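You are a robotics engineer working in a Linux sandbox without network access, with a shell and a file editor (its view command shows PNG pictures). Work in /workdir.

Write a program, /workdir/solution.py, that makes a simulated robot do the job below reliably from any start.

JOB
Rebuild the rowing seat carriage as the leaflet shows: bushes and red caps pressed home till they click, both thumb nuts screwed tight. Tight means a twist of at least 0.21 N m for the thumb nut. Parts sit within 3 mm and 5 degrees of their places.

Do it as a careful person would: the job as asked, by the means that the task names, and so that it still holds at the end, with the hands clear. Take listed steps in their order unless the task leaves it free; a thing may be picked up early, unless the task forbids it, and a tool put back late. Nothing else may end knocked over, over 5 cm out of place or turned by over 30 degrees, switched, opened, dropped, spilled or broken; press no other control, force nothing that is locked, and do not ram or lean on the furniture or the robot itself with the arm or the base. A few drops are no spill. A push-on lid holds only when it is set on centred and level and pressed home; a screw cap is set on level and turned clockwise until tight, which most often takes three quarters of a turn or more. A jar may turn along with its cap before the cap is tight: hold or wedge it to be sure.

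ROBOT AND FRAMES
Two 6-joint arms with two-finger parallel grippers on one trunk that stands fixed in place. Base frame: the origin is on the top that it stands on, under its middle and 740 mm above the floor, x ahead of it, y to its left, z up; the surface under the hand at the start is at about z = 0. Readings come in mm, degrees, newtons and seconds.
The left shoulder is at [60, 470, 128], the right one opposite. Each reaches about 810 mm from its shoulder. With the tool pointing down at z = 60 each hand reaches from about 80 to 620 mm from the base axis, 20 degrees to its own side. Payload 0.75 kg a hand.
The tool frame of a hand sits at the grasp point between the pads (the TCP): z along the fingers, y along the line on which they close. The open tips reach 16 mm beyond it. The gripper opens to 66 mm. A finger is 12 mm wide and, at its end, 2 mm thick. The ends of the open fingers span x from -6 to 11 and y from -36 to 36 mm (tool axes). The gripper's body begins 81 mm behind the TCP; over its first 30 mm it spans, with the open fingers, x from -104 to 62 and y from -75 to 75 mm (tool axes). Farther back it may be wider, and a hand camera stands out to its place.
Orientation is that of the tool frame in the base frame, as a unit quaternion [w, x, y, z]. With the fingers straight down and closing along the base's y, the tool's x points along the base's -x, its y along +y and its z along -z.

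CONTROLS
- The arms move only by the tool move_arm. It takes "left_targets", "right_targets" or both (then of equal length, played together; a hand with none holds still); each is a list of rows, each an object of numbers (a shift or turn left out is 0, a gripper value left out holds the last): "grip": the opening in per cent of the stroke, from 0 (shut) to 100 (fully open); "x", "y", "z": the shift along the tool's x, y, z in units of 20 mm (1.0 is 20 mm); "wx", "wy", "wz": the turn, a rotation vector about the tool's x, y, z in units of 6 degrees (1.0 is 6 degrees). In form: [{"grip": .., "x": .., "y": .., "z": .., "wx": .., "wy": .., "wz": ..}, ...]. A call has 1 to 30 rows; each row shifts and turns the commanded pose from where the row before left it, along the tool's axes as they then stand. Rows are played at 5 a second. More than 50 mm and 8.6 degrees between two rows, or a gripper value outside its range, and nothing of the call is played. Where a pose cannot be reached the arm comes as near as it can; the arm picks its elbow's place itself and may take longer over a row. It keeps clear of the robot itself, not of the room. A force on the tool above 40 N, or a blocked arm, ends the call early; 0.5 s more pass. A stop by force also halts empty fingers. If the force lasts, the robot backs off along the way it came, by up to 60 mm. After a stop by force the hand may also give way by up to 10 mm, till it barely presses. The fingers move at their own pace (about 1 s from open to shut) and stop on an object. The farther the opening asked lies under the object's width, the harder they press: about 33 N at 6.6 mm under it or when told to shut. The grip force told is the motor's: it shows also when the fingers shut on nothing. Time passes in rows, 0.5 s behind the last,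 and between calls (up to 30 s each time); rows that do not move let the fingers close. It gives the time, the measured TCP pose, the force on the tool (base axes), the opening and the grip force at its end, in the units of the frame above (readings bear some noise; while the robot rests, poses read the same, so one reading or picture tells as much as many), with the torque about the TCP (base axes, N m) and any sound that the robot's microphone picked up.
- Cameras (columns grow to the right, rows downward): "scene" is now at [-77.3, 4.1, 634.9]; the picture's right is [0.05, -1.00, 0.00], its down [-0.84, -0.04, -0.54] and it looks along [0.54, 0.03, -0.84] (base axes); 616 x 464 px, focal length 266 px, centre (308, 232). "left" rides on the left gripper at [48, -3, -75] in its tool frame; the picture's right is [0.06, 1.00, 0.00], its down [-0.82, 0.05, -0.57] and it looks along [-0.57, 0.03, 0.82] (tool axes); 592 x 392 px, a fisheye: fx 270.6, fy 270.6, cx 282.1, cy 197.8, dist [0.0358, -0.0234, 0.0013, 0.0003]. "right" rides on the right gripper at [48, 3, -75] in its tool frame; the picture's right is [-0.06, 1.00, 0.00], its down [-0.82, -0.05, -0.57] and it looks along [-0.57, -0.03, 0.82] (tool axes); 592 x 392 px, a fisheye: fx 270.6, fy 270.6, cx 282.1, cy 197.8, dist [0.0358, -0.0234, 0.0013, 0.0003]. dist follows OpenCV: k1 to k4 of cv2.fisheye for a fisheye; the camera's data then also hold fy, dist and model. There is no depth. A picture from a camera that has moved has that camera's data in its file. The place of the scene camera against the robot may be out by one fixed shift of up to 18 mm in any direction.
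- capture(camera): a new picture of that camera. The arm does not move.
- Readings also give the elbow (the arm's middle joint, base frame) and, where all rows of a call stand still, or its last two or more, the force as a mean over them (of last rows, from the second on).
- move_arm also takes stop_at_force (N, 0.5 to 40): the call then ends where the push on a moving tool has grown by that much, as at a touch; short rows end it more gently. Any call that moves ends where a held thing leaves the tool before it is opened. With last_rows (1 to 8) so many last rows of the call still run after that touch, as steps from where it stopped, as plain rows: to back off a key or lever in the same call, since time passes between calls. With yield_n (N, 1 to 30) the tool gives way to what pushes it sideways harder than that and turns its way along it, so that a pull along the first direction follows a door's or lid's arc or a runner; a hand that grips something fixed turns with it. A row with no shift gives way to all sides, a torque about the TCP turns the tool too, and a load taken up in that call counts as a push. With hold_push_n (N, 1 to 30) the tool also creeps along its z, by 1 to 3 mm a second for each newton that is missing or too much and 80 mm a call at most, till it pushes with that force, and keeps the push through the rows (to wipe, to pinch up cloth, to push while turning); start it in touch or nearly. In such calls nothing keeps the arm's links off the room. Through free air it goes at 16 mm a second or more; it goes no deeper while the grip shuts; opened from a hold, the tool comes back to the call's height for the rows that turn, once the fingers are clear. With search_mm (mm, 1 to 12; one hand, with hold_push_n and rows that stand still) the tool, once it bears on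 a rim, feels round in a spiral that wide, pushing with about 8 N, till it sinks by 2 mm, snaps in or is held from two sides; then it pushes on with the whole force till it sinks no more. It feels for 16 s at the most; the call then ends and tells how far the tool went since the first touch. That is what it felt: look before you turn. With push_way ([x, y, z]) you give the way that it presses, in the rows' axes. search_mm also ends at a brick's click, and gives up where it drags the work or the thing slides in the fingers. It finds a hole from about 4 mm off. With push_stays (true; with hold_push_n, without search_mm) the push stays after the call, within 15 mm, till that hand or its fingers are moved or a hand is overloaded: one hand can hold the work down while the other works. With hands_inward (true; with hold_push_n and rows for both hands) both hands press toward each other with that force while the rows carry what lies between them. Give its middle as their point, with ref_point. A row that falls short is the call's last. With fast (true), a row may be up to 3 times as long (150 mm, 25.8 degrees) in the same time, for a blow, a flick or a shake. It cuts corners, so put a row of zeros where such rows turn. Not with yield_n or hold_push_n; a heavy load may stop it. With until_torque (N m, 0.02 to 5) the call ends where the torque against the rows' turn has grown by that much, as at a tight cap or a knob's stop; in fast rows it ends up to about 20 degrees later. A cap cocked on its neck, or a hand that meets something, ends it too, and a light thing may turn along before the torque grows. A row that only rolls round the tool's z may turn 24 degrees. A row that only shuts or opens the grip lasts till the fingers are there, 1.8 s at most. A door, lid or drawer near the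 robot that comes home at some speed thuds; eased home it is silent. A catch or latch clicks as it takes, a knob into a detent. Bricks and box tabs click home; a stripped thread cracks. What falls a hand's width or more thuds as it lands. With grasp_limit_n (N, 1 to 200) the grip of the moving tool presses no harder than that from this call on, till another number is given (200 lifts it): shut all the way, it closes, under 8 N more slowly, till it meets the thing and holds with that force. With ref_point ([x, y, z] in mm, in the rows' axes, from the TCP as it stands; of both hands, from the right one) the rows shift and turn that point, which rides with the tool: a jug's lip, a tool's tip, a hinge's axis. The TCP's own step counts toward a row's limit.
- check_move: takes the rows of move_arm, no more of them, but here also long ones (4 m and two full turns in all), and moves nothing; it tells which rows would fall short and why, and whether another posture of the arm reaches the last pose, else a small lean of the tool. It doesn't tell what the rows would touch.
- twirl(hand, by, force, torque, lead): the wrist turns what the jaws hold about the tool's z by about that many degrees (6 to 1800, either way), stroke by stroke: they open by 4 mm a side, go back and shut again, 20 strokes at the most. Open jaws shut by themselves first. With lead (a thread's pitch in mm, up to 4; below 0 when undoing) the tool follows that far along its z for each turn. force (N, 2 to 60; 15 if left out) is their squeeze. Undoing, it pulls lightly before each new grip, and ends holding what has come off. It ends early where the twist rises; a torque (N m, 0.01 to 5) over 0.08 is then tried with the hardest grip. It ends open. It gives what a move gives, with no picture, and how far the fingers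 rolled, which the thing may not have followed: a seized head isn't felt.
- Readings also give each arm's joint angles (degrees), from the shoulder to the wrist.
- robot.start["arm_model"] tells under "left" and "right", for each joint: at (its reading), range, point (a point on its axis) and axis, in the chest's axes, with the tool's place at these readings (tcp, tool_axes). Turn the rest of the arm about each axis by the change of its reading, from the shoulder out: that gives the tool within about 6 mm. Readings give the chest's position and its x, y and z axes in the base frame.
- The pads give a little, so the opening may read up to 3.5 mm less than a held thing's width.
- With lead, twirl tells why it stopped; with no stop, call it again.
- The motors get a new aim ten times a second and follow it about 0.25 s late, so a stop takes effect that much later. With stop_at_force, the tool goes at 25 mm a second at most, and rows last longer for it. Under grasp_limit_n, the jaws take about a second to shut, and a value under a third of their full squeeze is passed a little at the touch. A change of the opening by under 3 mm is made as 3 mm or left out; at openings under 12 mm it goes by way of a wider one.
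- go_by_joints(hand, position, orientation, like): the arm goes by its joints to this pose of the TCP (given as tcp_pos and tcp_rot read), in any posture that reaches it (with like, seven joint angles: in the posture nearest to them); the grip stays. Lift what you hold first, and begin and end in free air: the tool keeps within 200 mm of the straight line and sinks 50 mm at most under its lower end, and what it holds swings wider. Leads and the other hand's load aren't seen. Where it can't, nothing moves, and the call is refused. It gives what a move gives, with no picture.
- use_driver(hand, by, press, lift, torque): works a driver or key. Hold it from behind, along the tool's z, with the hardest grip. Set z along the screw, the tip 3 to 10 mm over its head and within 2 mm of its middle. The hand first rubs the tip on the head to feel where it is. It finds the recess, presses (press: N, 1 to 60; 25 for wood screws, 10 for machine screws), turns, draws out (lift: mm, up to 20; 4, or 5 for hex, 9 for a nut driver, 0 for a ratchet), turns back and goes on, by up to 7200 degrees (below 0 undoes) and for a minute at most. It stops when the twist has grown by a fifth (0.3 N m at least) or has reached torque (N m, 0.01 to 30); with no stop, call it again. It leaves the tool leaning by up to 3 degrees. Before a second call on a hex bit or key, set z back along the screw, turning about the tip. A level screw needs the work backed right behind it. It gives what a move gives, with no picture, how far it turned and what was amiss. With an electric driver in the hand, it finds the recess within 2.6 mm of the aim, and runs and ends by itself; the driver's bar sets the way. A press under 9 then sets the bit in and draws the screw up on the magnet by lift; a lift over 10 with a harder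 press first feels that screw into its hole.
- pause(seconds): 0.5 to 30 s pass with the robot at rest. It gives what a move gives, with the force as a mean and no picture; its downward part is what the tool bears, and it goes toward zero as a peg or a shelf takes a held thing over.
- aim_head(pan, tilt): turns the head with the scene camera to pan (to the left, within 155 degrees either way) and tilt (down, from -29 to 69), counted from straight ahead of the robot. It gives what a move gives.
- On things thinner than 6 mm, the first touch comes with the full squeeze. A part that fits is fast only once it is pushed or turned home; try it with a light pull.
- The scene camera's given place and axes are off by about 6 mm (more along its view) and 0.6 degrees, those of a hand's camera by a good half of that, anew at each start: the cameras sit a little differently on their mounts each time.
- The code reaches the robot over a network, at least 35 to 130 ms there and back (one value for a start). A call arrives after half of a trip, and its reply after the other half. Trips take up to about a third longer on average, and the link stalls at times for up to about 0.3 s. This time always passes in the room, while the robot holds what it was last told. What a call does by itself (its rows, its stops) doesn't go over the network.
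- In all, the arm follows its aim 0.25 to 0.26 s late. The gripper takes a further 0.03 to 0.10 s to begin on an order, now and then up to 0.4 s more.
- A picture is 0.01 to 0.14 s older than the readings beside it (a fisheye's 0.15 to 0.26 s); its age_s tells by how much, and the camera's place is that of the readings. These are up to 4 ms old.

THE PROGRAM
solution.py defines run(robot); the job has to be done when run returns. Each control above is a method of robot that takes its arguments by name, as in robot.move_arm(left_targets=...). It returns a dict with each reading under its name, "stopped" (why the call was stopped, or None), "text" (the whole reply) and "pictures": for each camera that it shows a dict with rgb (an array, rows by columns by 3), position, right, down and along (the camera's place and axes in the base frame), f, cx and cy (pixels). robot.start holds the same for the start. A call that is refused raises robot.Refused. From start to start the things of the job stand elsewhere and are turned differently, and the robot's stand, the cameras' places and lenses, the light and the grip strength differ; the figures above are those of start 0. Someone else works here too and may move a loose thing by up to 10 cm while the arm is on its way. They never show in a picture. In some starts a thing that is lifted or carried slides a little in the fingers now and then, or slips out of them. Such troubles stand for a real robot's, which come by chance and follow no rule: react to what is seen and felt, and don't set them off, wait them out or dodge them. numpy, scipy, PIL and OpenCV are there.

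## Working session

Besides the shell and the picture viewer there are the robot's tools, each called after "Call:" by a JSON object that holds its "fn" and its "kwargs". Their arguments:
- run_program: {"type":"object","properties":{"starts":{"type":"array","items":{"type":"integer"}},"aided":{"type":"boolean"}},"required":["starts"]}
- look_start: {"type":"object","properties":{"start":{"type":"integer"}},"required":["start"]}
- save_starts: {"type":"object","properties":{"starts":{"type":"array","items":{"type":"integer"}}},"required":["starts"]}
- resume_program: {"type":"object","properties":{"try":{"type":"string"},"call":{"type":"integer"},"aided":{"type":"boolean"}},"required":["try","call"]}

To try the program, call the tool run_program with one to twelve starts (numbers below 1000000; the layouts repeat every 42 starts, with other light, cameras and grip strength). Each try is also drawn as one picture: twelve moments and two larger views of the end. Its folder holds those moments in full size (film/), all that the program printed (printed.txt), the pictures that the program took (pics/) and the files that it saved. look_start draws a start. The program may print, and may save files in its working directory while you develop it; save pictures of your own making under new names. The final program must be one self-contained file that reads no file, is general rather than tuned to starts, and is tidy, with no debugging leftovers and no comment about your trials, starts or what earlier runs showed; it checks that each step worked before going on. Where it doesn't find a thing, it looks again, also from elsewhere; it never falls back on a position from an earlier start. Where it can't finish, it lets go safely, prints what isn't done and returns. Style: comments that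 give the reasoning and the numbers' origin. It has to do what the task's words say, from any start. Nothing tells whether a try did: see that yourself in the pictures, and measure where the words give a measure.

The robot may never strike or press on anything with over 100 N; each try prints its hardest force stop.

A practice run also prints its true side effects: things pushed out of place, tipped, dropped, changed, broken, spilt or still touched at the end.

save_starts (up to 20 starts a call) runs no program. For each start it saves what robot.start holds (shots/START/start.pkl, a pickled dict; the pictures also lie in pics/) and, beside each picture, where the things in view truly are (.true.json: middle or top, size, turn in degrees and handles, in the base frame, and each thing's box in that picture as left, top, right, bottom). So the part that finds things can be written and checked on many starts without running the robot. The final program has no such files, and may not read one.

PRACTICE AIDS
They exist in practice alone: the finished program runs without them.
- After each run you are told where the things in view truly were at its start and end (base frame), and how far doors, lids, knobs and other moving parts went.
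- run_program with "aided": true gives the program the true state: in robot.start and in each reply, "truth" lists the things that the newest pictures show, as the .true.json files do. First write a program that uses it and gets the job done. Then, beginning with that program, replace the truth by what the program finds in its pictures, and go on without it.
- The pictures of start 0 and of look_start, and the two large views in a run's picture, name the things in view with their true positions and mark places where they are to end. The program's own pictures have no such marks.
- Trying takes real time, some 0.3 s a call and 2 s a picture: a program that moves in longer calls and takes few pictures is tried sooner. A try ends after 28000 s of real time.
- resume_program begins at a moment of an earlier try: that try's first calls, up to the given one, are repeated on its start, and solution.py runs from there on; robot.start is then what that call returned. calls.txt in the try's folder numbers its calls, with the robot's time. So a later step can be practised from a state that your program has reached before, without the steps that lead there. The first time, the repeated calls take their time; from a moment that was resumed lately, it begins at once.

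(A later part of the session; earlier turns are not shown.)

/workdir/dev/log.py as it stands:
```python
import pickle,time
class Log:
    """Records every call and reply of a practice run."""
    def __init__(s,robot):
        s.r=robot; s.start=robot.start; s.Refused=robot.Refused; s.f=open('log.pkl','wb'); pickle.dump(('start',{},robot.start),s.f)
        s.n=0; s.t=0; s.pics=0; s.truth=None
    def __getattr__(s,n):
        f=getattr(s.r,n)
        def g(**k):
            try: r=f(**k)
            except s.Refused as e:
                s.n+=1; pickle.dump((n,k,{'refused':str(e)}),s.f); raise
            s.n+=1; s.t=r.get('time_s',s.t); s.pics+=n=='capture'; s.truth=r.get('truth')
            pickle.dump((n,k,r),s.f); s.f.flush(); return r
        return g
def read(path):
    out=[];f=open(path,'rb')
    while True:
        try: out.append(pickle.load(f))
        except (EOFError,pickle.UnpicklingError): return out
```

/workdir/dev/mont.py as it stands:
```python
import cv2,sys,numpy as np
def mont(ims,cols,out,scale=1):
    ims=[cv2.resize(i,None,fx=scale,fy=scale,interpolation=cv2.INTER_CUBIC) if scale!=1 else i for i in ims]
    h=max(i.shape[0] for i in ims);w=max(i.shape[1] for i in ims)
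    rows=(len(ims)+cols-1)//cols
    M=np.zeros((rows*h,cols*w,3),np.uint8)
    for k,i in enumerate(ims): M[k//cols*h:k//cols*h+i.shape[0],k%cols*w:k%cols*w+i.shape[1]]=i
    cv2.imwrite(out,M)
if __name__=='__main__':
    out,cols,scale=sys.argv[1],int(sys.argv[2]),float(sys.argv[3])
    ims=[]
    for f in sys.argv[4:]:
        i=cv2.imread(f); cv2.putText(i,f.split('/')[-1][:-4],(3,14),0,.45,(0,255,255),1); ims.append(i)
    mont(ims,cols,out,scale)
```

```bash
cd /workdir; ls runs/023_start25 | head -20; sed -n '/STEP 12/,$p' runs/023_start25/notes.txt | cut -c1-260 | head -90; cat dev/t55.py; cat dev/tr.py
```

```text
calls.txt
film
film.png
kept.pkl
log.pkl
notes.txt
pics
printed.txt
solution.py
states.pkl
[938 p283 t1803] STEP 12 thumb nut
[938 p283 t1803] candidate thumb nut 7.75 right [ 177.5 -371.2   13.7] [-0.5  0.8  0.4] 0.99 120.00 -40
[941 p284 t1809]    sees thumb nut [ 174.5 -365.5   12.5] 0 0.84; thumb nut [687.2 501.8  13.7] 66 0.53; thumb nut [102.5 622.5  13.7] 66 0.48; thumb nut [ 692.  -364.    13.7] 66 0.43; thumb nut [424.  413.5  13.7] 66 0.43; thumb nut [353.  373.5  13.7] 66 0.
[941 p284 t1809] candidate thumb nut -7.95 right [ 174.5 -365.5   12.5] [0. 0. 1.] 0.84 27.36 0
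[943 p285 t1813]    other end 1.00 0.46 -0.50
[943 p285 t1813]    near 1.00 [-0.2  1.5  0.8  0.  -0.  11. ]
[944 p285 t1815]    settle [-1.1  0.7 -1.1] [-0.2 -0.2 -3. ]
[945 p285 t1817] TROUBLE the arm is in its own way
[950 p286 t1823] loose thumb nut [ 175. -366.] 0 0.99; push cap [ 199. -276.] 0 0.98; push cap [144. -77.] 0 0.96; thumb nut [687. 502.] 66 0.53;
[950 p286 t1823] candidate thumb nut 25.01 right [ 175.2 -365.5   12.5] [0. 0. 1.] 0.99 27.17 0
[952 p287 t1827]    sees push cap [ 197.8 -273.5    8. ] 0 0.91; thumb nut [ 174.5 -364.    12.5] 0 0.87; thumb nut [687.2 502.5  13.7] 66 0.53; thumb nut [102.5 622.5  13.7] 66 0.48; thumb nut [ 692.  -362.5   13.7] 66 0.44; thumb nut [424.  413.5  13.7] 66 0
[952 p287 t1827] candidate thumb nut 17.01 right [ 174.5 -364.    12.5] [0. 0. 1.] 0.87 27.77 0
[954 p288 t1829]    other end 1.00 0.46 -0.50
[954 p288 t1829]    near 1.00 [-0.3 -0.2  0.6  0.  -0.  11.2]
[955 p288 t1832]    settle [ 1.2 -0.9 -1.9] [-0.1 -0.1 -4. ]
[956 p288 t1833] TROUBLE the arm is in its own way
[961 p289 t1839] loose thumb nut [ 175. -366.] 0 0.98; push cap [ 199. -276.] 0 0.98; push cap [144. -77.] 0 0.96; thumb nut [687. 502.] 66 0.54;
[961 p289 t1839] candidate thumb nut 31.24 left [102.5 622.5  13.7] [0.9 0.  0.4] 0.48 180.00 48
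[963 p290 t1847]    sees thumb nut [176.8 592.   13.7] 66 0.52; thumb nut [180.  632.8  13.7] 66 0.36; thumb nut [ 175.2 -365.5   12.5] 0 0.98; thumb nut [687.2 502.5  13.7] 66 0.54; thumb nut [ 692.  -364.    13.7] 66 0.43; thumb nut [424.  413.5  13.7] 66 0.
[963 p290 t1847] candidate thumb nut 28.55 left [176.8 592.   13.7] [ 0.6 -0.6  0.4] 0.52 135.00 -24
[965 p291 t1852]    other end 0.00 0.00 0.00
[965 p291 t1852]    near 0.00 [ 0.  0. -0.  0.  0.  0.]
[965 p291 t1852] candidate thumb nut 30.75 left [180.  632.8  13.7] [-0.9 -0.2  0.4] 0.36 15.00 24
[967 p292 t1857]    other end 0.28 0.10 0.00
[967 p292 t1857]    near 0.28 [ 0.4 -0.   0.8  2.7 -0.3 -4.4]
[967 p292 t1857] candidate thumb nut 35.62 right [ 692.  -364.    13.7] [-0.2 -0.9  0.4] 0.43 75.00 48
[969 p292 t1865] TROUBLE stopped in row 16 (right hand): the force on the tool passed its limit at 40 N (the readings are from after the stop); the commanded pose is now the measured one
[973 p293 t1871] loose thumb nut [ 175. -366.] 0 0.99; push cap [ 199. -276.] 0 0.98; push cap [144. -77.] 0 0.96; thumb nut [687. 502.] 66 0.53;
[973 p293 t1871] candidate thumb nut 50.01 right [ 175.2 -365.5   12.5] [0. 0. 1.] 0.99 27.17 0
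[976 p294 t1877]    sees push cap [ 197.8 -273.5    8. ] 0 0.93; thumb nut [ 173.8 -364.    12.5] 0 0.89; thumb nut [687.2 502.5  13.7] 66 0.53; thumb nut [102.5 622.5  13.7] 66 0.48; thumb nut [ 692.  -362.5   13.7] 66 0.45; thumb nut [424.  413.5  13.7] 66 0
[976 p294 t1877] candidate thumb nut 42.00 right [ 173.8 -364.    12.5] [0. 0. 1.] 0.89 27.96 0
[979 p295 t1880]    other end 1.00 0.44 -0.50
[979 p295 t1880]    near 1.00 [-0.1 -0.2  0.5  0.  -0.  11.3]
[980 p295 t1883]    settle [-0.2  0.4 -1.6] [ 0.2  0.1 -3.6]
[981 p295 t1884] TROUBLE the arm is in its own way
[986 p296 t1891] loose thumb nut [ 175. -366.] 0 0.98; push cap [ 199. -276.] 0 0.98; push cap [144. -77.] 0 0.95; thumb nut [687. 502.] 66 0.53;
[986 p296 t1891] candidate thumb nut 48.18 right [311.2  -8.  108.2] [0.9 0.  0.4] 0.39 0.00 12
[989 p297 t1898]    sees thumb nut [ 175.2 -365.5   12.5] 0 0.98; thumb nut [687.2 502.2  13.7] 66 0.53; thumb nut [102.5 622.5  13.7] 66 0.48; thumb nut [ 692.  -362.5   13.7] 66 0.45; thumb nut [424.  413.5  13.7] 66 0.43; thumb nut [353.8 374.2  13.7] 66 0.
[989 p297 t1898] candidate thumb nut 56.47 left [102.5 622.5  13.7] [0.9 0.  0.4] 0.48 180.00 48
[992 p298 t1909]    sees thumb nut [180.8 611.2  13.7] 66 0.48; thumb nut [180.8 567.2  13.7] 66 0.47; thumb nut [ 175.2 -365.5   12.5] 0 0.98; thumb nut [687.2 502.2  13.7] 66 0.53; thumb nut [ 692.  -362.5   13.7] 66 0.45; thumb nut [424.  413.5  13.7] 66 0.
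[992 p298 t1909] candidate thumb nut 37.39 left [180.8 567.2  13.7] [-0.9  0.   0.4] 0.47 180.00 12
[994 p299 t1911]    other end 0.00 0.00 0.00
[994 p299 t1911]    near 0.00 [ 0. -0.  0.  0.  0.  0.]
[994 p299 t1911] candidate thumb nut 48.50 left [180.8 611.2  13.7] [-0.9 -0.2  0.4] 0.48 -165.00 -12
[996 p300 t1914]    other end 0.00 0.00 0.00
[996 p300 t1914]    near 0.00 [-0.  0. -0.  0.  0.  0.]
[996 p300 t1914] candidate thumb nut 58.65 right [ 692.  -362.5   13.7] [-0.2 -0.9  0.4] 0.45 75.00 48
[998 p300 t1925] TROUBLE stopped in row 15 (right hand): the force on the tool passed its limit at 40 N (the readings are from after the stop); the commanded pose is now the measured one
[1001 p301 t1929] loose thumb nut [ 175. -366.] 0 0.99; push cap [ 199. -276.] 0 0.98; push cap [144. -77.] 0 0.96; thumb nut [687. 502.] 66 0.53;
[1001 p301 t1929] candidate thumb nut 51.95 right [383.2   0.   13.7] [0.9 0.  0.4] 0.41 0.00 0
[1003 p302 t1935]    sees thumb nut [ 175.2 -365.5   12.5] 0 0.99; thumb nut [687.2 502.5  13.7] 66 0.53; thumb nut [102.5 622.5  13.7] 66 0.48; thumb nut [ 692.8 -365.5   13.7] 66 0.44; thumb nut [424.  413.5  13.7] 66 0.43; thumb nut [368.  372.   13.7] 66 0
[1003 p302 t1935] candidate thumb nut 75.12 right [ 175.2 -365.5   12.5] [0. 0. 1.] 0.99 27.17 0
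[1005 p303 t1940]    sees push cap [ 198.5 -274.2    8. ] 0 0.94; thumb nut [ 174.5 -364.8   12.5] 0 0.91; thumb nut [687.2 502.5  13.7] 66 0.53; thumb nut [102.5 622.5  13.7] 66 0.48; thumb nut [ 692.8 -365.5   13.7] 66 0.44; thumb nut [424.  413.5  13.7] 66 
[1005 p303 t1940] candidate thumb nut 67.01 right [ 174.5 -364.8   12.5] [0. 0. 1.] 0.91 27.56 0
[1007 p304 t1943]    other end 1.00 0.47 -0.50
[1007 p304 t1943]    near 1.00 [-0.4  0.7  0.6  0.  -0.  11. ]
[1008 p304 t1945]    settle [ 0.4 -0.2 -2.2] [-0.1 -0.2 -4. ]
[1009 p304 t1946] TROUBLE the arm is in its own way
[1013 p305 t1952] loose thumb nut [ 175. -366.] 0 0.98; push cap [ 199. -276.] 0 0.98; push cap [144. -77.] 0 0.96; thumb nut [687. 502.] 66 0.53;
[1013 p305 t1952] candidate thumb nut 73.18 right [311.2  -8.  108.2] [0.9 0.  0.4] 0.39 0.00 12
[1015 p306 t1957]    sees thumb nut [ 175.2 -365.5   12.5] 0 0.98; thumb nut [687.2 502.5  13.7] 66 0.53; thumb nut [102.5 622.5  13.7] 66 0.48; thumb nut [ 692.  -362.5   13.7] 66 0.45; thumb nut [424.  413.5  13.7] 66 0.43; thumb nut [368.  372.   13.7] 66 0
[1015 p306 t1957] candidate thumb nut 75.67 left [424.  413.5  13.7] [0.2 0.9 0.4] 0.43 75.00 -40
[1018 p307 t1966]    sees thumb nut [ 175.2 -365.5   12.5] 0 0.98; thumb nut [687.2 502.5  13.7] 66 0.53; thumb nut [102.5 622.5  13.7] 66 0.48; thumb nut [ 692.  -362.5   13.7] 66 0.45; thumb nut [424.  413.5  13.7] 66 0.43; thumb nut [368.  372.   13.7] 66 0
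[1018 p307 t1966] candidate thumb nut 78.46 left [368.  372.   13.7] [ 0.8 -0.5  0.4] 0.40 -30.00 -40
[1020 p308 t1971]    sees thumb nut [ 175.2 -365.5   12.5] 0 0.98; thumb nut [687.2 502.5  13.7] 66 0.53; thumb nut [102.5 622.5  13.7] 66 0.48; thumb nut [ 692.  -362.5   13.7] 66 0.45; thumb nut [424.  413.5  13.7] 66 0.43; thumb nut [368.  372.   13.7] 66 0
[1020 p308 t1971] candidate thumb nut 78.59 left [403.2 464.   13.7] [-0.6  0.6  0.4] 0.26 135.00 -40
[1022 p309 t1978]    sees thumb nut [184.  608.   13.7] 66 0.38; thumb nut [ 175.2 -365.5   12.5] 0 0.98; thumb nut [687.2 502.5  13.7] 66 0.53; thumb nut [ 692.  -362.5   13.7] 66 0.45; thumb nut [424.  413.5  13.7] 66 0.43; thumb nut [368.  372.   13.7] 66 0
[1024 p310 t1983] loose thumb nut [ 175. -366.] 0 0.98; push cap [ 199. -276.] 0 0.98; push cap [144. -77.] 0 0.96; thumb nut [687. 502.] 66 0.53;
[1025 p311 t1983] loose thumb nut [ 175. -366.] 0 0.99; push cap [ 199. -276.] 0 0.98; push cap [144. -78.] 0 0.96; thumb nut [687. 502.] 66 0.53;
[1025 p311 t1983] candidate thumb nut 0.01 right [ 175.2 -365.5   12.5] [0. 0. 1.] 0.99 27.17 0
[1027 p312 t1989]    sees push cap [ 197.8 -273.5    8. ] 0 0.95; thumb nut [ 174.5 -364.    12.5] 0 0.87; thumb nut [687.2 502.5  13.7] 66 0.53; thumb nut [102.5 622.5  13.7] 66 0.48; thumb nut [ 692.  -362.5   13.7] 66 0.43; thumb nut [424.  413.5  13.7] 66 
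[1027 p312 t1989] candidate thumb nut -7.99 right [ 174.5 -364.    12.5] [0. 0. 1.] 0.87 27.77 0
[1029 p313 t1991]    other end 1.00 0.44 -0.50
[1029 p313 t1991]    near 1.00 [-0.3 -0.1  0.5  0.  -0.  11. ]
[1030 p313 t1994]    settle [ 1.  -1.2 -0.7] [-0.4 -0.4 -4.2]
[1031 p313 t1995]    settle [-0.5  0.1  0. ] [ 0.   0.1 -3. ]
[1032 p313 t1996] TROUBLE the arm is in its own way
[1037 p314 t2002] loose thumb nut [ 175. -366.] 0 0.99; push cap [ 199. -276.] 0 0.98; push cap [144. -77.] 0 0.95; thumb nut [687. 502.] 66 0.53;
[1037 p314 t2002] candidate thumb nut 25.01 right [ 175.2 -365.5   12.5] [0. 0. 1.] 0.99 27.17 0
[1039 p315 t2007]    sees thumb nut [ 174.5 -364.    12.5] 0 0.90; push cap [ 198.5 -273.5    8. ] 0 0.89; thumb nut [687.2 502.5  13.7] 66 0.53; thumb nut [102.5 622.5  13.7] 66 0.48; thumb nut [ 692.8 -366.2   13.7] 66 0.43; thumb nut [424.  413.5  13.7] 66 
[1039 p315 t2007] candidate thumb nut 17.01 right [ 174.5 -364.    12.5] [0. 0. 1.] 0.90 27.77 0
[1041 p316 t2009]    other end 1.00 0.44 -0.50
[1041 p316 t2009]    near 1.00 [-0.5 -0.1  0.6  0.  -0.  11.2]
[1042 p316 t2012]    settle [-0.2 -0.5 -1.4] [-0.2 -0.1 -3.2]
[1043 p316 t2013] TROUBLE the arm is in its own way
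[1048 p317 t2019] loose thumb nut [ 175. -366.] 0 0.98; push cap [ 199. -276.] 0 0.98; push cap [144. -77.] 0 0.96; thumb nut [687. 502.] 66 0.53;
[1048 p317 t2019] candidate thumb nut 31.39 left [102.5 622.2  13.7] [0.9 0.  0.4] 0.48 180.00 48
[1050 p318 t2027]    sees thumb nut [176.8 607.2  13.7] 66 0.47; thumb nut [176.8 569.5  13.7] 66 0.44; thumb nut [ 175.2 -365.5   12.5] 0 0.98; thumb nut [687.2 501.8  13.7] 66 0.53; thumb nut [ 692.  -365.5   13.7] 66 0.44; thumb nut [424.  413.5  13.7] 66 0
[1050 p318 t2027] candidate thumb nut 27.86 left [176.8 607.2  13.7] [-0.9  0.   0.4] 0.47 180.00 -12
[1052 p319 t2030]    other end 0.00 0.00 0.00
from replay import *
run,lo,hi=sys.argv[1],int(sys.argv[2]),int(sys.argv[3])
L=read(f'/workdir/runs/{run}/log.pkl')
for i in range(lo,hi+1):
    n,k,r=L[i]; h='left' if 'left_targets' in k or k.get('hand')=='left' or k.get('camera')=='left' else 'right'
    rows=k.get(h+'_targets',[])
    print(i,n,{a:b for a,b in k.items() if 'targets' not in a and a not in('like','orientation')},len(rows),np.array([[w.get(a,0)*s for a,s in zip(('x','y','z','wx','wy','wz'),(20,20,20,6,6,6))] for w in rows[:2]]).round(1).tolist())
    if h+'_tcp_pos' in r: print('    ',r[h+'_tcp_pos'],r[h+'_joint angles'],r[h+'_force'],r[h+'_width'],(r['stopped'] or '')[:200],[l[:250] for l in r['text'].splitlines() if 'reach' in l or 'heard' in l])
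import sys
from log import read
# tr.py RUN NAME: true track of the things of that name, whenever it changes
L=read(f'/workdir/runs/{sys.argv[1]}/log.pkl'); last=None; seen=set()
lo,hi=(int(a) for a in sys.argv[3:5]) if len(sys.argv)>3 else (0,1e9)
for i,(n,k,r) in enumerate(L):
    T=r.get('truth')
    if not T or not lo<=i<=hi: continue
    T=T if isinstance(T,list) else T
    if i==0 and len(sys.argv)>5: print(T)
    def things(T):
        if isinstance(T,dict): return [t for v in T.values() for t in things(v)] if 'name' not in T else [T]
        if isinstance(T,list): return [t for v in T for t in things(v)]
        return []
    for t in things(T):
        if sys.argv[2] in t['name']:
            key=(tuple(round(c/4) for c in t['centre']),round(t['tilt']/10))
            if key not in seen: seen.add(key); print(i,n,t['name'],t['centre'],'tilt',t['tilt'],'yaw',t['yaw'],t['foot_top_z'])
```

```bash
cd /workdir/dev; python3 t55.py 023_start25 941 946; python3 t55.py 023_start25 969 969; python3 - <<'E'
from log import read
L=read('/workdir/runs/023_start25/log.pkl')
print(L[945][2]['text'][:1500])
print(L[0][2].keys())
import json
print(L[0][2].get('arm_model',{}).get('right'))
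E
```

```text
941 capture {'camera': 'right'} 0 []
942 move_arm {} 16 [[0.4, 1.2, 4.7, -1.3, -0.7, 1.5], [3.0, -0.4, 7.4, -2.2, -2.7, 4.0]]
     [170.6, -369.9, 63.0] [41.8, -30.9, 0.0, 151.7, 0.3, 60.8, -1.8] [0.3, 0.6, 1.3] 42.8  []
943 capture {'camera': 'right'} 0 []
944 move_arm {} 9 [[0.2, -0.3, 1.5, 0.1, -0.2, 4.8], [-0.2, 0.2, 2.0, -0.1, 0.0, 4.6]]
     [171.1, -368.0, 49.8] [41.6, -28.2, 0.0, 153.0, 0.8, 57.1, 28.6] [0.6, 0.3, 0.9] 42.8  []
945 move_arm {'stop_at_force': 8.0} 7 [[0.1, 0.0, 3.7, 0.4, 0.8, -1.8], [-0.4, 0.4, 3.5, 0.2, 0.4, 0.6]]
     [170.5, -368.5, 44.9] [41.7, -26.8, 0.0, 153.2, 0.8, 56.2, 27.5] [0.6, 0.2, 2.4] 42.8  ["right hand out of reach, approached as far as the arm can: row 3 (row 3: the arm would meet the robot's body; short by 4.0 mm and 1.0 degrees)"]
946 move_arm {} 4 [[-2.0, 1.3, -15.8, -0.9, -1.7, -0.1], [-0.2, -0.5, -12.7, 0.1, -0.1, -0.1]]
     [168.9, -370.7, 72.3] [41.2, -32.5, 0.0, 150.5, 0.9, 63.9, 27.1] [-0.5, 0.6, -1.3] 42.8  []
969 move_arm {} 16 [[-10.0, 3.9, -0.6, -0.7, -0.1, -1.8], [-29.3, 3.5, -2.4, -1.3, -0.4, -4.9]]
     [632.1, -414.8, 135.3] [-2.0, 48.1, 0.0, 35.1, 22.1, 93.8, -70.9] [-5.7, 0.1, -1.1] 65.9 stopped in row 16 (right hand): the force on the tool passed its limit at 40 N (the readings are from after the stop); the commanded pose is now the measured one []
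time_s: 1816.6
left_tcp_pos: [228.3, 472.6, 329.9]
left_tcp_rot: [0.001, -0.009, 1.0, 0.0]
left_force: [0.7, -0.3, -1.0]
left_torque: [-0.03, 0.01, 0.01]
left_width: 25.9
left_grip_force: 0.0
left_joint angles: [-0.9, -32.0, 0.0, 99.4, 0.0, 112.7, 0.1]
left_elbow: [-49.0, 468.0, 414.2]
right_tcp_pos: [170.5, -368.5, 44.9]
right_tcp_rot: [-0.022, -0.118, 0.993, -0.009]
right_force: [0.6, 0.2, 2.4]
right_torque: [0.02, 0.08, -0.05]
right_width: 42.8
right_grip_force: 0.0
right_joint angles: [41.7, -26.8, 0.0, 153.2, 0.8, 56.2, 27.5]
right_elbow: [-1.1, -524.9, 423.0]
right hand out of reach, approached as far as the arm can: row 3 (row 3: the arm would meet the robot's body; short by 4.0 mm and 1.0 degrees)
right joints allow a turn about the tool's z of: [0.0, -60.0]
chest position: [-0.1, -0.0, 127.7]
chest axes: [[1.0, 0.0, 0.0], [0.0, 1.0, 0.0], [0.0, 0.0, 1.0]]
head pan, tilt: [0.0, 60.0]
stops so far: 2, the hardest at 53 N
dict_keys(['stopped', 'text', 'time_s', 'left_tcp_pos', 'left_tcp_rot', 'left_force', 'left_torque', 'left_width', 'left_grip_force', 'left_joint angles', 'left_elbow', 'right_tcp_pos', 'right_tcp_rot', 'right_force', 'right_torque', 'right_width', 'right_grip_force', 'right_joint angles', 'right_elbow', 'chest position', 'chest axes', 'head pan, tilt', 'truth', 'pictures', 'arm_model'])
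{'at': [53.88, 26.74, 0.0, 51.07, 0.06, 103.52, 53.42], 'range': [[-175.0, 175.0], [-104.0, 70.0], [0.0, 0.0], [2.0, 178.0], [-175.0, 175.0], [-105.0, 126.0], [-175.0, 175.0]], 'point': [[60.0, -470.0, -48.0], [60.0, -470.0, 0.0], [60.0, -470.0, 0.0], [170.9, -318.0, 241.2], [286.2, -160.1, 283.4], [343.8, -81.1, 304.5], [342.3, -83.0, 199.8]], 'axis': [[0.0, 0.0, 1.0], [-0.8078, 0.5895, 0.0], [0.0, 0.0, 0.0], [-0.8078, 0.5895, 0.0], [0.5762, 0.7896, 0.2111], [-0.8079, 0.5893, 0.001], [-0.0146, -0.0182, -0.9997]], 'slides': [False, False, False, False, False, False, False], 'tcp': [341.0, -84.8, 104.8], 'tool_axes': [[-0.9999, -0.0074, 0.0139], [-0.0076, 0.9998, -0.0181], [-0.0138, -0.0182, -0.9997]]}
```

```bash
cd /workdir; ls runs/023_start25/pics | tail -5; cat dev/pics.py; cat dev/t53.py; cat dev/replay.py
```

```text
943_right.png
952_right.json
952_right.png
997_right.json
997_right.png
import sys,cv2,glob,numpy as np
from mont import mont
from log import read
ims=[]
for spec in sys.argv[3:]:
    run,ns=spec.split(':'); L=read(f'/workdir/runs/{run}/log.pkl')
    for n in ns.split(','):
        (c,p),=L[int(n)][2]['pictures'].items(); i=p['rgb'][:,:,::-1].copy()
        if c!='scene': i=i[::-1,::-1].copy()
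        cv2.putText(i,run+' '+n,(3,14),0,.5,(0,255,255),1); ims.append(i)
mont(ims,int(sys.argv[1]),'/workdir/tmp/a.png',float(sys.argv[2]))
from replay import *
from mont import mont
ims=[]
for s in sys.argv[1:]:
    R=Replay(f'020_start{s}'); job=Job(R)
    import S; S.say=lambda *a:None
    views=[]
    st=Bench.study
    def study(self,v): views.append(v); st(self,v)
    Bench.study=study
    job.survey(); Bench.study=st
    im=heightmap(job.room,[p.middle for p in job.room.loose if p.score<=.68]); im=cv2.resize(im,None,fx=.7,fy=.7,interpolation=cv2.INTER_AREA)
    ims+=[views[0].rgb[:,:,::-1].astype(np.uint8),im]
mont(ims,2,'/workdir/tmp/a.png')
import sys; sys.path.insert(0,'/workdir/dev')
from S import *; from log import read
np.set_printoptions(precision=2,suppress=True,linewidth=200)
def jac(ch,q):
    return np.array([step_to(ch.pose(q+d),ch.pose(q)) for d in .01*np.eye(6)]).T/.01
def torques(ch,q,r,h):
    J=jac(ch,q); return (J[:3].T@np.array(r[h+'_force'])/1000+np.radians(J[3:]).T@np.array(r[h+'_torque']))*57.296
def commands(L,h):
    """yield (index, name, args, reply, list of commanded poses)"""
    cmd=None
    for i,(n,k,r) in enumerate(L):
        path=[]
        if n=='go_by_joints' and k['hand']==h:
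            w,x,y,z=k['orientation']; cmd=pose(k['position'],Rotation.from_quat([x,y,z,w]).as_matrix()); path=[cmd]
        elif n=='move_arm' and h+'_targets' in k and cmd is not None:
            for row in k[h+'_targets']:
                cmd=cmd@pose([20*row.get(a,0) for a in 'xyz'],turn([6*row.get(a,0) for a in('wx','wy','wz')])); path.append(cmd)
        if path: yield i,n,k,r,path
def crop(v,pix,size=360,gam=1,pts=(),pad=8):
    lo,hi=pix.min(0),pix.max(0); c=np.round((lo+hi)/2); s=int((hi-lo).max()/2+pad)
    im=cv2.getRectSubPix(v.rgb,(2*s+1,2*s+1),tuple(map(float,c)))
    im=cv2.resize((255*(im[:,:,::-1]/255.)**gam).astype(np.uint8),(size,size),interpolation=cv2.INTER_CUBIC); k=size/(2*s+1)
    for u in pts: cv2.circle(im,tuple((((u-c+s+.5)*k-.5)*16).astype(int)),14,(0,255,0),-1,cv2.LINE_AA,4)
    return im[::-1,::-1].copy() if v.dist is not None else im
def hand_view(L,i,arms):
    """view of capture i with the given arms' beliefs"""
    h=L[i][1]['camera']; a=arms[h]; r=[x[2] for x in L[:i] if h+'_tcp_pos' in x[2]][-1]; a.note(r)
    class R:
        def capture(s,camera): return L[i][2]
    a.robot=R(); return a.picture()
def new_arms(L):
    class R: start=L[0][2]
    b=Belief(); arms={h:Arm(R,h,b) for h in('left','right')}
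    for h,a in arms.items(): a.find_fingers(R.start['pictures'][h])
    return arms
class End(BaseException): pass
class Replay:
    """Gives the logged replies in order."""
    class Refused(Exception): pass
    def __init__(s,run,stop=10**9):
        import glob
        s.L=read(glob.glob(f'/workdir/runs/{run}/log.pkl')[0]); s.start=s.L[0][2]; s.n=0; s.stop=stop
    def __getattr__(s,n):
        def g(**k):
            s.n+=1
            if s.n>=len(s.L) or s.n>s.stop or s.L[s.n][0]!=n: s.n-=1; s.asked=n,k; raise End()
            if 'refused' in s.L[s.n][2]: raise s.Refused(s.L[s.n][2]['refused'])
            return s.L[s.n][2]
        return g
def heightmap(room,marks=()):
    im=cv2.applyColorMap(np.clip(room.heights*255/300,0,255).astype(np.uint8),cv2.COLORMAP_TURBO); im=cv2.resize(im,None,fx=3,fy=3,interpolation=0)
    px=lambda p:tuple((((np.array(p[:2])-CORNER)/CELL+.5)*3)[::-1].astype(int).tolist())
    for pl,sh in room.things(): cv2.polylines(im,[cv2.convexHull(np.array([px(p) for p in carry(pl,sh.hull)]))],True,(255,255,255),1)
    for p in marks: cv2.circle(im,px(p),2,(0,255,0),-1)
    return im[::-1,::-1].copy()
```

View /workdir/runs/023_start25/film.png

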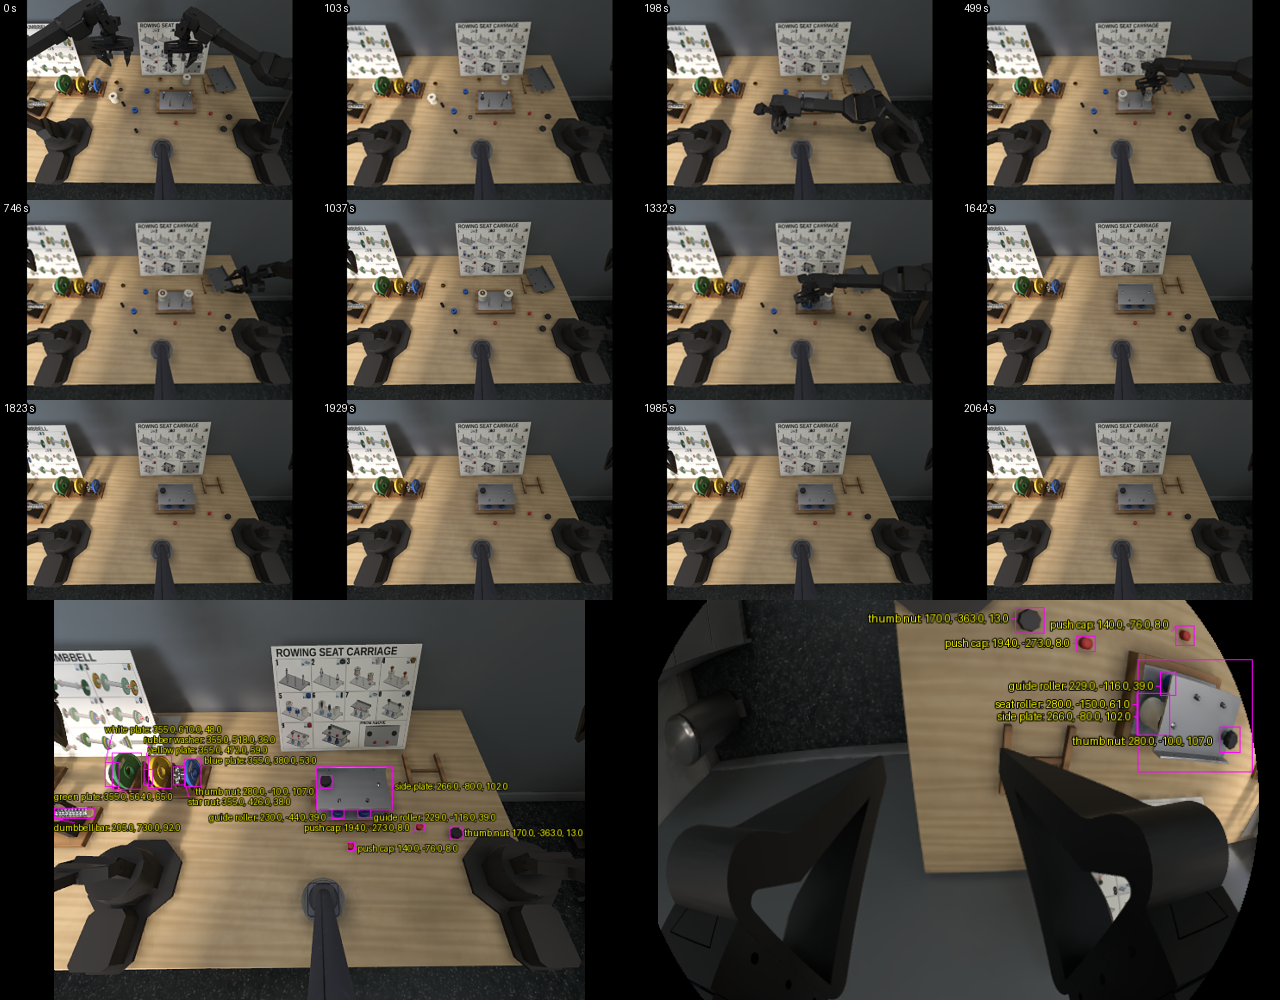

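```bash
cd /workdir; grep -v "settle\|   frame" runs/023_start24/notes.txt | cut -c1-200 | sed -n 1,95p; cd dev; python3 tr.py 023_start24 "spacer ring" 0 210
```

```text
[4 p1 t5] scene frame 0.95 [311.6 -81.8   0.2   1.5  -0.6 -15.8   0.2   0.5  -0. ]
[4 p1 t5] loose side plate [ 320. -380.] 0 1.00; push cap [ 269. -306.] 0 0.99; push cap [ 221. -278.] 0 0.97; spacer sleeve [318. 162.] 0 0.97; spacer ring [522. 260.] 0 0.96; thumb nut [ 102. -326.]
[18 p7 t40] loose side plate [ 356. -396.] 0 1.00; push cap [ 274. -307.] 0 0.99; spacer ring [530. 259.] 0 0.97; push cap [ 226. -278.] 0 0.96; spacer sleeve [325. 162.] 0 0.96; thumb nut [ 107. -326
[18 p7 t40] STEP 0 spacer ring
[18 p7 t40] candidate spacer ring 3.01 left [348.8 241.5   4. ] [0. 0. 1.] 0.95 -38.34 0
[20 p8 t46]    sees spacer ring [350.5 241.5   4. ] 0 0.99; bronze bush [381.5 187.2   8. ] 0 0.98;
[20 p8 t46] candidate spacer ring -4.99 left [350.5 241.5   4. ] [0. 0. 1.] 0.99 -38.18 0
[22 p9 t48]    near 0.92 [-0.4  0.5 -1.3 -0.   0.  -0. ]
[24 p9 t52]    reach [ 1.  -0.5 -1.2] [-0.1 -1.2  0.4] [-0.7, 0.2, 2.2] stopp
[25 p9 t53]    grip 20.80 33.20 [0.4, -0.3, 3.2]
[27 p10 t54]    load spacer ring 0.94 [ 2.8  0.  17.6] [  1.1  -0.1 -57.3] 20.80
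[27 p10 t54] hand over 0.02 (array([80., 80.,  0.]), 270)
[30 p10 t59] DROP spacer ring [165.   98.6  75.2]
[30 p10 t59] TROUBLE the held thing left the tool
[33 p11 t64] loose side plate [ 356. -396.] 0 1.00; push cap [ 275. -307.] 0 0.98; spacer sleeve [325. 162.] 0 0.97; spacer ring [530. 259.] 0 0.97; push cap [ 226. -278.] 0 0.96; thumb nut [ 107. -32
[35 p12 t70]    sees spacer ring [228.8  84.    4. ] 0 0.93; spacer ring [530.5 259.2   4. ] 0 0.97; spacer ring [453.8 446.5  11. ] 90 0.27;
[35 p12 t70] candidate spacer ring 1.27 right [228.8  84.    4. ] [0. 0. 1.] 0.93 193.06 0
[37 p13 t75]    sees spacer ring [227.2  84.    4. ] 0 1.00; seat roller [164.8  59.2  24.9] 0 0.52; spacer ring [530.5 259.2   4. ] 0 0.97; spacer ring [453.8 446.5  11. ] 90 0.27;
[37 p13 t75] candidate spacer ring -7.04 right [227.2  84.    4. ] [0. 0. 1.] 1.00 193.20 0
[39 p14 t77]    near 0.84 [-1.4  0.7  1.5 -0.  -0.   0. ]
[41 p14 t80]    reach [ 1.1  0.5 -0.4] [0.7 0.5 0. ] [-1.5, -5.1, 1.4] 
[42 p14 t82]    grip 21.20 32.80 [-0.9, -1.7, 3.7]
[44 p15 t83]    load spacer ring 0.66 [ 2.5 -0.  17.2] [  0.4   0.1 -57.3] 21.20
[46 p16 t86]    load spacer ring 0.84 [-0.2 -0.5 29.4] [-15.7  -0.2 -55.1] 21.20
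[49 p16 t94]    reach [  6.8   4.9 -49.7] [ 0.3  1.1 -0.4] [2.8, 5.0, 4.6] stopp
[50 p16 t96]    reach [  6.3   3.7 -50.8] [ 0.   1.1 -0.5] [-2.3, -5.6, -0.3] stopp
[53 p17 t98]    check 0.31 [-0.2  0.3 -3.4  0.   0.  -0. ]
[57 p18 t108]    check 0.34 [-0.7 -1.3 -1.7  0.  -0.   0. ]
[58 p19 t108]    check 0.37 [-0.4 -1.  -1.1  0.  -0.  -0. ]
[58 p19 t108] TROUBLE the spacer ring is not on its pin
[60 p20 t113] loose side plate [ 328. -384.] 0 1.00; push cap [ 277. -307.] 0 0.98; spacer sleeve [326. 162.] 0 0.97; push cap [ 228. -278.] 0 0.96; spacer ring [531. 260.] 0 0.96; thumb nut [ 109. -3
[60 p20 t113] candidate spacer ring 3.01 left [531.2 260.    4. ] [0. 0. 1.] 0.96 -24.01 0
[62 p21 t119]    sees spacer ring [532.8 261.8   4. ] 0 0.97; guide roller [512.  192.8  11. ] 0 0.88; spacer ring [-88.  69.  11.] 90 0.46; spacer ring [ 443.2 -375.2   11. ] 90 0.45; spacer ring [45
[62 p21 t119] candidate spacer ring -4.99 left [532.8 261.8   4. ] [0. 0. 1.] 0.97 -23.76 0
[64 p22 t121]    near 0.80 [ 0.6 -0.4  0.1  0.  -0.   0. ]
[68 p22 t127]    reach [ 0.4 -0.2 -0.7] [-0.1 -0.2  0.1] [-3.7, 1.0, 5.3] 
[69 p22 t129]    grip 21.20 32.40 [-1.1, 0.6, 5.8]
[71 p23 t130]    load spacer ring 0.96 [ 3.6  0.1 17.4] [  0.6  -0.1 -57.3] 21.20
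[71 p23 t130] hand over 0.03 (array([80., 80.,  0.]), 270)
[73 p24 t135]    load spacer ring 0.90 [ 3.7  0.  17.1] [  0.5  -0.  -57.3] 21.20
[74 p24 t137]    reach [ 2.1  1.8 -7.7] [-1.3  0.1  0. ] [-0.4, -2.2, -0.5] stopp
[76 p24 t139] candidate spacer ring 0.00 right [77.9 78.1  4. ] [0. 0. 1.] 1.00 88.13 0
[80 p25 t150]    sees spacer ring [80.8 83.2  4. ] 0 0.99; seat roller [170.5  61.8  24.9] 0 0.86; spacer ring [-88.  69.  11.] 90 0.46; spacer ring [ 443.2 -375.2   11. ] 90 0.45; spacer ring [453.  
[80 p25 t150] candidate spacer ring -8.00 right [80.8 83.2  4. ] [0. 0. 1.] 0.99 87.85 0
[82 p26 t152]    near 0.79 [ 0.7  0.5  1.6  0.1 -0.   0. ]
[84 p26 t155]    reach [ 0.1  1.3 -0.4] [ 0.6 -0.9 -0. ] [0.2, -4.5, 6.6] 
[85 p26 t156]    grip 21.20 32.60 [1.6, 0.0, 7.8]
[87 p27 t158]    load spacer ring 0.86 [ 1.4 -0.1 17.6] [  1.1   0.1 -57.3] 21.20
[89 p28 t164]    load spacer ring 0.71 [ 1.6 -0.1 17.4] [  1.1   0.1 -57.3] 21.20
[93 p28 t174]    reach [ -0.7  -0.3 -10.6] [ 0.1 -0.9 -0.2] [0.3, 2.5, 3.9] stopp
[94 p28 t175]    reach [ -0.4  -0.5 -10.5] [ 0.  -1.  -0.2] [-1.2, -1.6, 9.4] 
[97 p29 t178]    check 0.73 [-0.1  0.9  6.4 -0.   0.  -0. ]
[101 p29 t186]    reach [1.  1.3 2.2] [ 1.4 -0.3 -0.3] [-1.2, -2.7, 1.1] 
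[102 p29 t187]    grip 21.00 33.30 [-0.3, -2.2, 1.1]
[103 p29 t188]    reach [ 0.9 -0.7 -8.7] [ 0.2 -0.6 -0. ] [-2.8, -4.2, 10.8] 
[104 p29 t190]    reach [ 0.9 -0.7 -8.6] [ 0.3 -0.4 -0.1] [-3.0, -6.1, 15.0] 
[107 p30 t194]    check 0.62 [-1.1 -1.   5.8  0.   0.  -0. ]
[110 p30 t200]    reach [ 1.1 -0.4  0.6] [ 0.2 -1.1 -0.2] [-1.3, -1.1, 0.6] 
[111 p30 t201]    grip 21.00 33.00 [-0.4, -0.2, 3.3]
[112 p30 t203]    reach [-0.2  0.4 -7.7] [ 0.2 -1.  -0.1] [-4.1, -6.1, 8.9] 
[113 p30 t204]    reach [-0.1  0.2 -7.5] [ 0.1 -1.  -0.2] [-3.3, -5.6, 14.8] 
[116 p31 t208]    check 0.66 [-0.3  0.4  5.7  0.   0.   0. ]
[121 p31 t217]    reach [-0.3 -0.8 -0. ] [ 0.7  0.3 -0.1] [0.5, 0.2, 1.1] 
[122 p31 t218]    grip 21.00 33.00 [0.7, -0.7, 3.9]
[123 p31 t220]    reach [ 0.  -0.5 -7.6] [ 0.1  0.  -0.1] [-2.0, -4.4, 11.5] 
[124 p31 t221]    reach [ 0.1 -0.5 -7.6] [ 0.1 -0.  -0.1] [-3.3, -4.6, 15.5] 
[127 p32 t225]    check 0.57 [-0.3 -0.8  5.7  0.   0.   0. ]
[130 p32 t232]    reach [0.2 1.4 0.4] [ 0.7 -0.7 -0.3] [-0.2, 0.5, 1.9] 
[131 p32 t233]    grip 21.00 32.50 [-0.4, -0.4, 6.1]
[132 p32 t234]    reach [ 0.   0.4 -7.7] [ 0.1 -0.7 -0.3] [-4.3, -5.9, 10.3] 
[133 p32 t236]    reach [ 0.1  0.4 -7.7] [ 0.4 -0.9 -0.3] [-5.8, -10.2, 14.2] 
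[135 p32 t240] TROUBLE the spacer ring does not go home
[136 p33 t240]    check 0.73 [-0.7  0.5  8.9 -0.   0.   0. ]
[141 p33 t249]    reach [ 0.4 -0.4 -0.5] [ 0.7 -0.   0.2] [-1.8, -1.3, 1.2] 
[142 p33 t250]    grip 21.20 33.10 [-2.0, -3.3, 1.5]
[143 p33 t252]    reach [  0.7  -0.8 -10.7] [ 0.2 -0.3  0.1] [-5.7, -9.1, 10.7] 
[144 p33 t254]    reach [  0.6  -0.8 -10.6] [ 0.4 -0.2 -0.2] [-6.7, -8.4, 17.8] 
[147 p34 t258]    check 0.59 [-1.3 -0.2  2.5  0.   0.   0. ]
[147 p34 t258] STEP 1 spacer ring
[147 p34 t258] candidate spacer ring 33.92 left [-88.  69.  11.] [0. 1. 0.] 0.46 90.00 -40
[151 p35 t272]    sees spacer ring [-88.  69.  11.] 90 0.46; spacer ring [ 443.2 -375.2   11. ] 90 0.45; spacer ring [453.  446.5  11. ] 90 0.25;
[151 p35 t272] candidate spacer ring 39.66 right [ 443.2 -375.2   11. ] [0.3 1.  0. ] 0.45 75.00 48
[155 p36 t286]    sees spacer ring [ 452.  -284.8   11. ] 90 0.21; spacer ring [-88.  69.  11.] 90 0.46; spacer ring [ 443.2 -375.2   11. ] 90 0.45; spacer ring [453.  446.5  11. ] 90 0.25;
[155 p36 t286] candidate spacer ring 58.92 left [-88.  69.  11.] [0. 1. 0.] 0.46 90.00 -40
[159 p37 t300]    sees spacer ring [ 452.  -284.8   11. ] 90 0.21; spacer ring [-88.  69.  11.] 90 0.46; spacer ring [ 443.2 -375.2   11. ] 90 0.45; spacer ring [453.  446.5  11. ] 90 0.25;
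[159 p37 t300] candidate spacer ring 61.37 right [ 452.  -284.8   11. ] [-1.   0.3  0. ] 0.21 345.00 -12
[163 p38 t312]    sees spacer ring [ 405.5 -373.    11. ] 90 0.39; spacer ring [ 452.  -284.8   11. ] 90 0.21; spacer ring [-88.  69.  11.] 90 0.46; spacer ring [ 443.2 -375.2   11. ] 90 0.45; spacer 
[163 p38 t312] candidate spacer ring 60.71 right [ 405.5 -373.    11. ] [-0.7  0.7  0. ] 0.39 315.00 -40
[165 p39 t315]    sees spacer ring [ 367.2 -471.    11. ] 90 0.45; spacer ring [ 381.5 -284.    11. ] 90 0.42; spacer ring [ 391.2 -371.2   11. ] 90 0.38; spacer ring [ 527.2 -551.2   11. ] 90 0.36; s
[165 p39 t315] candidate spacer ring 28.09 right [ 527.2 -551.2   11. ] [1.  0.3 0. ] 0.36 195.00 -40
[167 p40 t321]    near 0.49 [ -3.7  -4.   -0.6   2.1 -12.2 -14.6]
[167 p40 t321] candidate spacer ring 46.63 right [ 367.2 -471.    11. ] [-0.5  0.9  0. ] 0.45 300.00 -40
[169 p41 t326]    near 0.76 [-7.5  3.4 -2.  17.5 15.8 37.9]
[171 p41 t331]    reach [1.  0.6 3.5] [-1.6 -1.7  0.1] [3.9, -0.1, -0.4] 
[172 p41 t332]    grip 0.00 26.10 [0.7, 0.1, -1.0]
0 start spacer ring [529.0, 263.0, 4.0] tilt 0 yaw -128.0 [0.0, 8.0]
0 start spacer ring [347.0, 244.0, 4.0] tilt 0 yaw -7.0 [0.0, 8.0]
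26 move_arm spacer ring [348.0, 244.0, 34.0] tilt 2 yaw -7.0 [29.0, 38.0]
29 move_arm spacer ring [225.0, 84.0, 4.0] tilt 0 yaw -30.0 [0.0, 8.0]
43 move_arm spacer ring [225.0, 85.0, 30.0] tilt 1 yaw -30.0 [26.0, 34.0]
45 move_arm spacer ring [332.0, -10.0, 124.0] tilt 1 yaw -15.0 [120.0, 128.0]
47 move_arm spacer ring [329.0, -15.0, 118.0] tilt 15 yaw -16.0 [111.0, 126.0]
48 move_arm spacer ring [331.0, -16.0, 118.0] tilt 15 yaw -16.0 [110.0, 126.0]
49 move_arm spacer ring [331.0, -10.0, 90.0] tilt 14 yaw -15.0 [83.0, 98.0]
50 move_arm spacer ring [331.0, -9.0, 91.0] tilt 15 yaw -15.0 [84.0, 99.0]
70 move_arm spacer ring [530.0, 263.0, 29.0] tilt 1 yaw -128.0 [24.0, 33.0]
72 move_arm spacer ring [75.0, 81.0, 27.0] tilt 0 yaw 165.0 [23.0, 31.0]
74 move_arm spacer ring [77.0, 81.0, 4.0] tilt 1 yaw 165.0 [0.0, 9.0]
85 move_arm spacer ring [85.0, 81.0, 4.0] tilt 0 yaw 166.0 [0.0, 8.0]
86 move_arm spacer ring [78.0, 83.0, 28.0] tilt 2 yaw 166.0 [24.0, 33.0]
88 move_arm spacer ring [334.0, -11.0, 126.0] tilt 0 yaw -14.0 [122.0, 130.0]
90 move_arm spacer ring [331.0, -10.0, 111.0] tilt 1 yaw -14.0 [107.0, 116.0]
92 move_arm spacer ring [329.0, -9.0, 112.0] tilt 2 yaw -14.0 [107.0, 116.0]
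93 move_arm spacer ring [331.0, -9.0, 40.0] tilt 1 yaw -14.0 [36.0, 44.0]
93 move_arm spacer ring [330.0, -9.0, 32.0] tilt 1 yaw -15.0 [28.0, 36.0]
95 move_arm spacer ring [330.0, -9.0, 40.0] tilt 0 yaw -15.0 [36.0, 44.0]
122 move_arm spacer ring [331.0, -9.0, 32.0] tilt 0 yaw -15.0 [28.0, 36.0]
```

```bash
cd /workdir/dev; cat fits.py; python3 pics.py 3 0.75 023_start24:53,57,58,97,107,147
```

```text
"""python3 fits.py COLS SIZE run:n1,n2 ... : crops with the kept part fits drawn (raw | overlay)"""
import sys
from replay import *
from mont import mont
from t31 import kept_views
K={k.name:k for k in KINDS+[PLATE]}
ims=[]
for spec in sys.argv[3:]:
    run,ns=spec.split(':'); kv=kept_views(run,'part')
    for n in map(int,ns.split(',')):
        c=[(v,k) for v,k in kv if v.n==n]
        if not c: print('none',run,n); continue
        v,k=max(c,key=lambda x:x[1]['share']); kind=K[k['kind']]; P=invert(k['eye'])@k['result']
        px=v.pixels(carry(P,kind.edges(P).points)); hull=np.clip(v.pixels(carry(P,kind.hull)),0,[592,392])
        for pts in((),px):
            im=crop(v,hull,int(sys.argv[2]),.55,pts,pad=14); cv2.putText(im,f"{run[4:]} {n} {k['share']:.2f}",(3,14),0,.5,(0,255,255),1); ims.append(im)
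mont(ims,int(sys.argv[1]),'/workdir/tmp/a.png')
```

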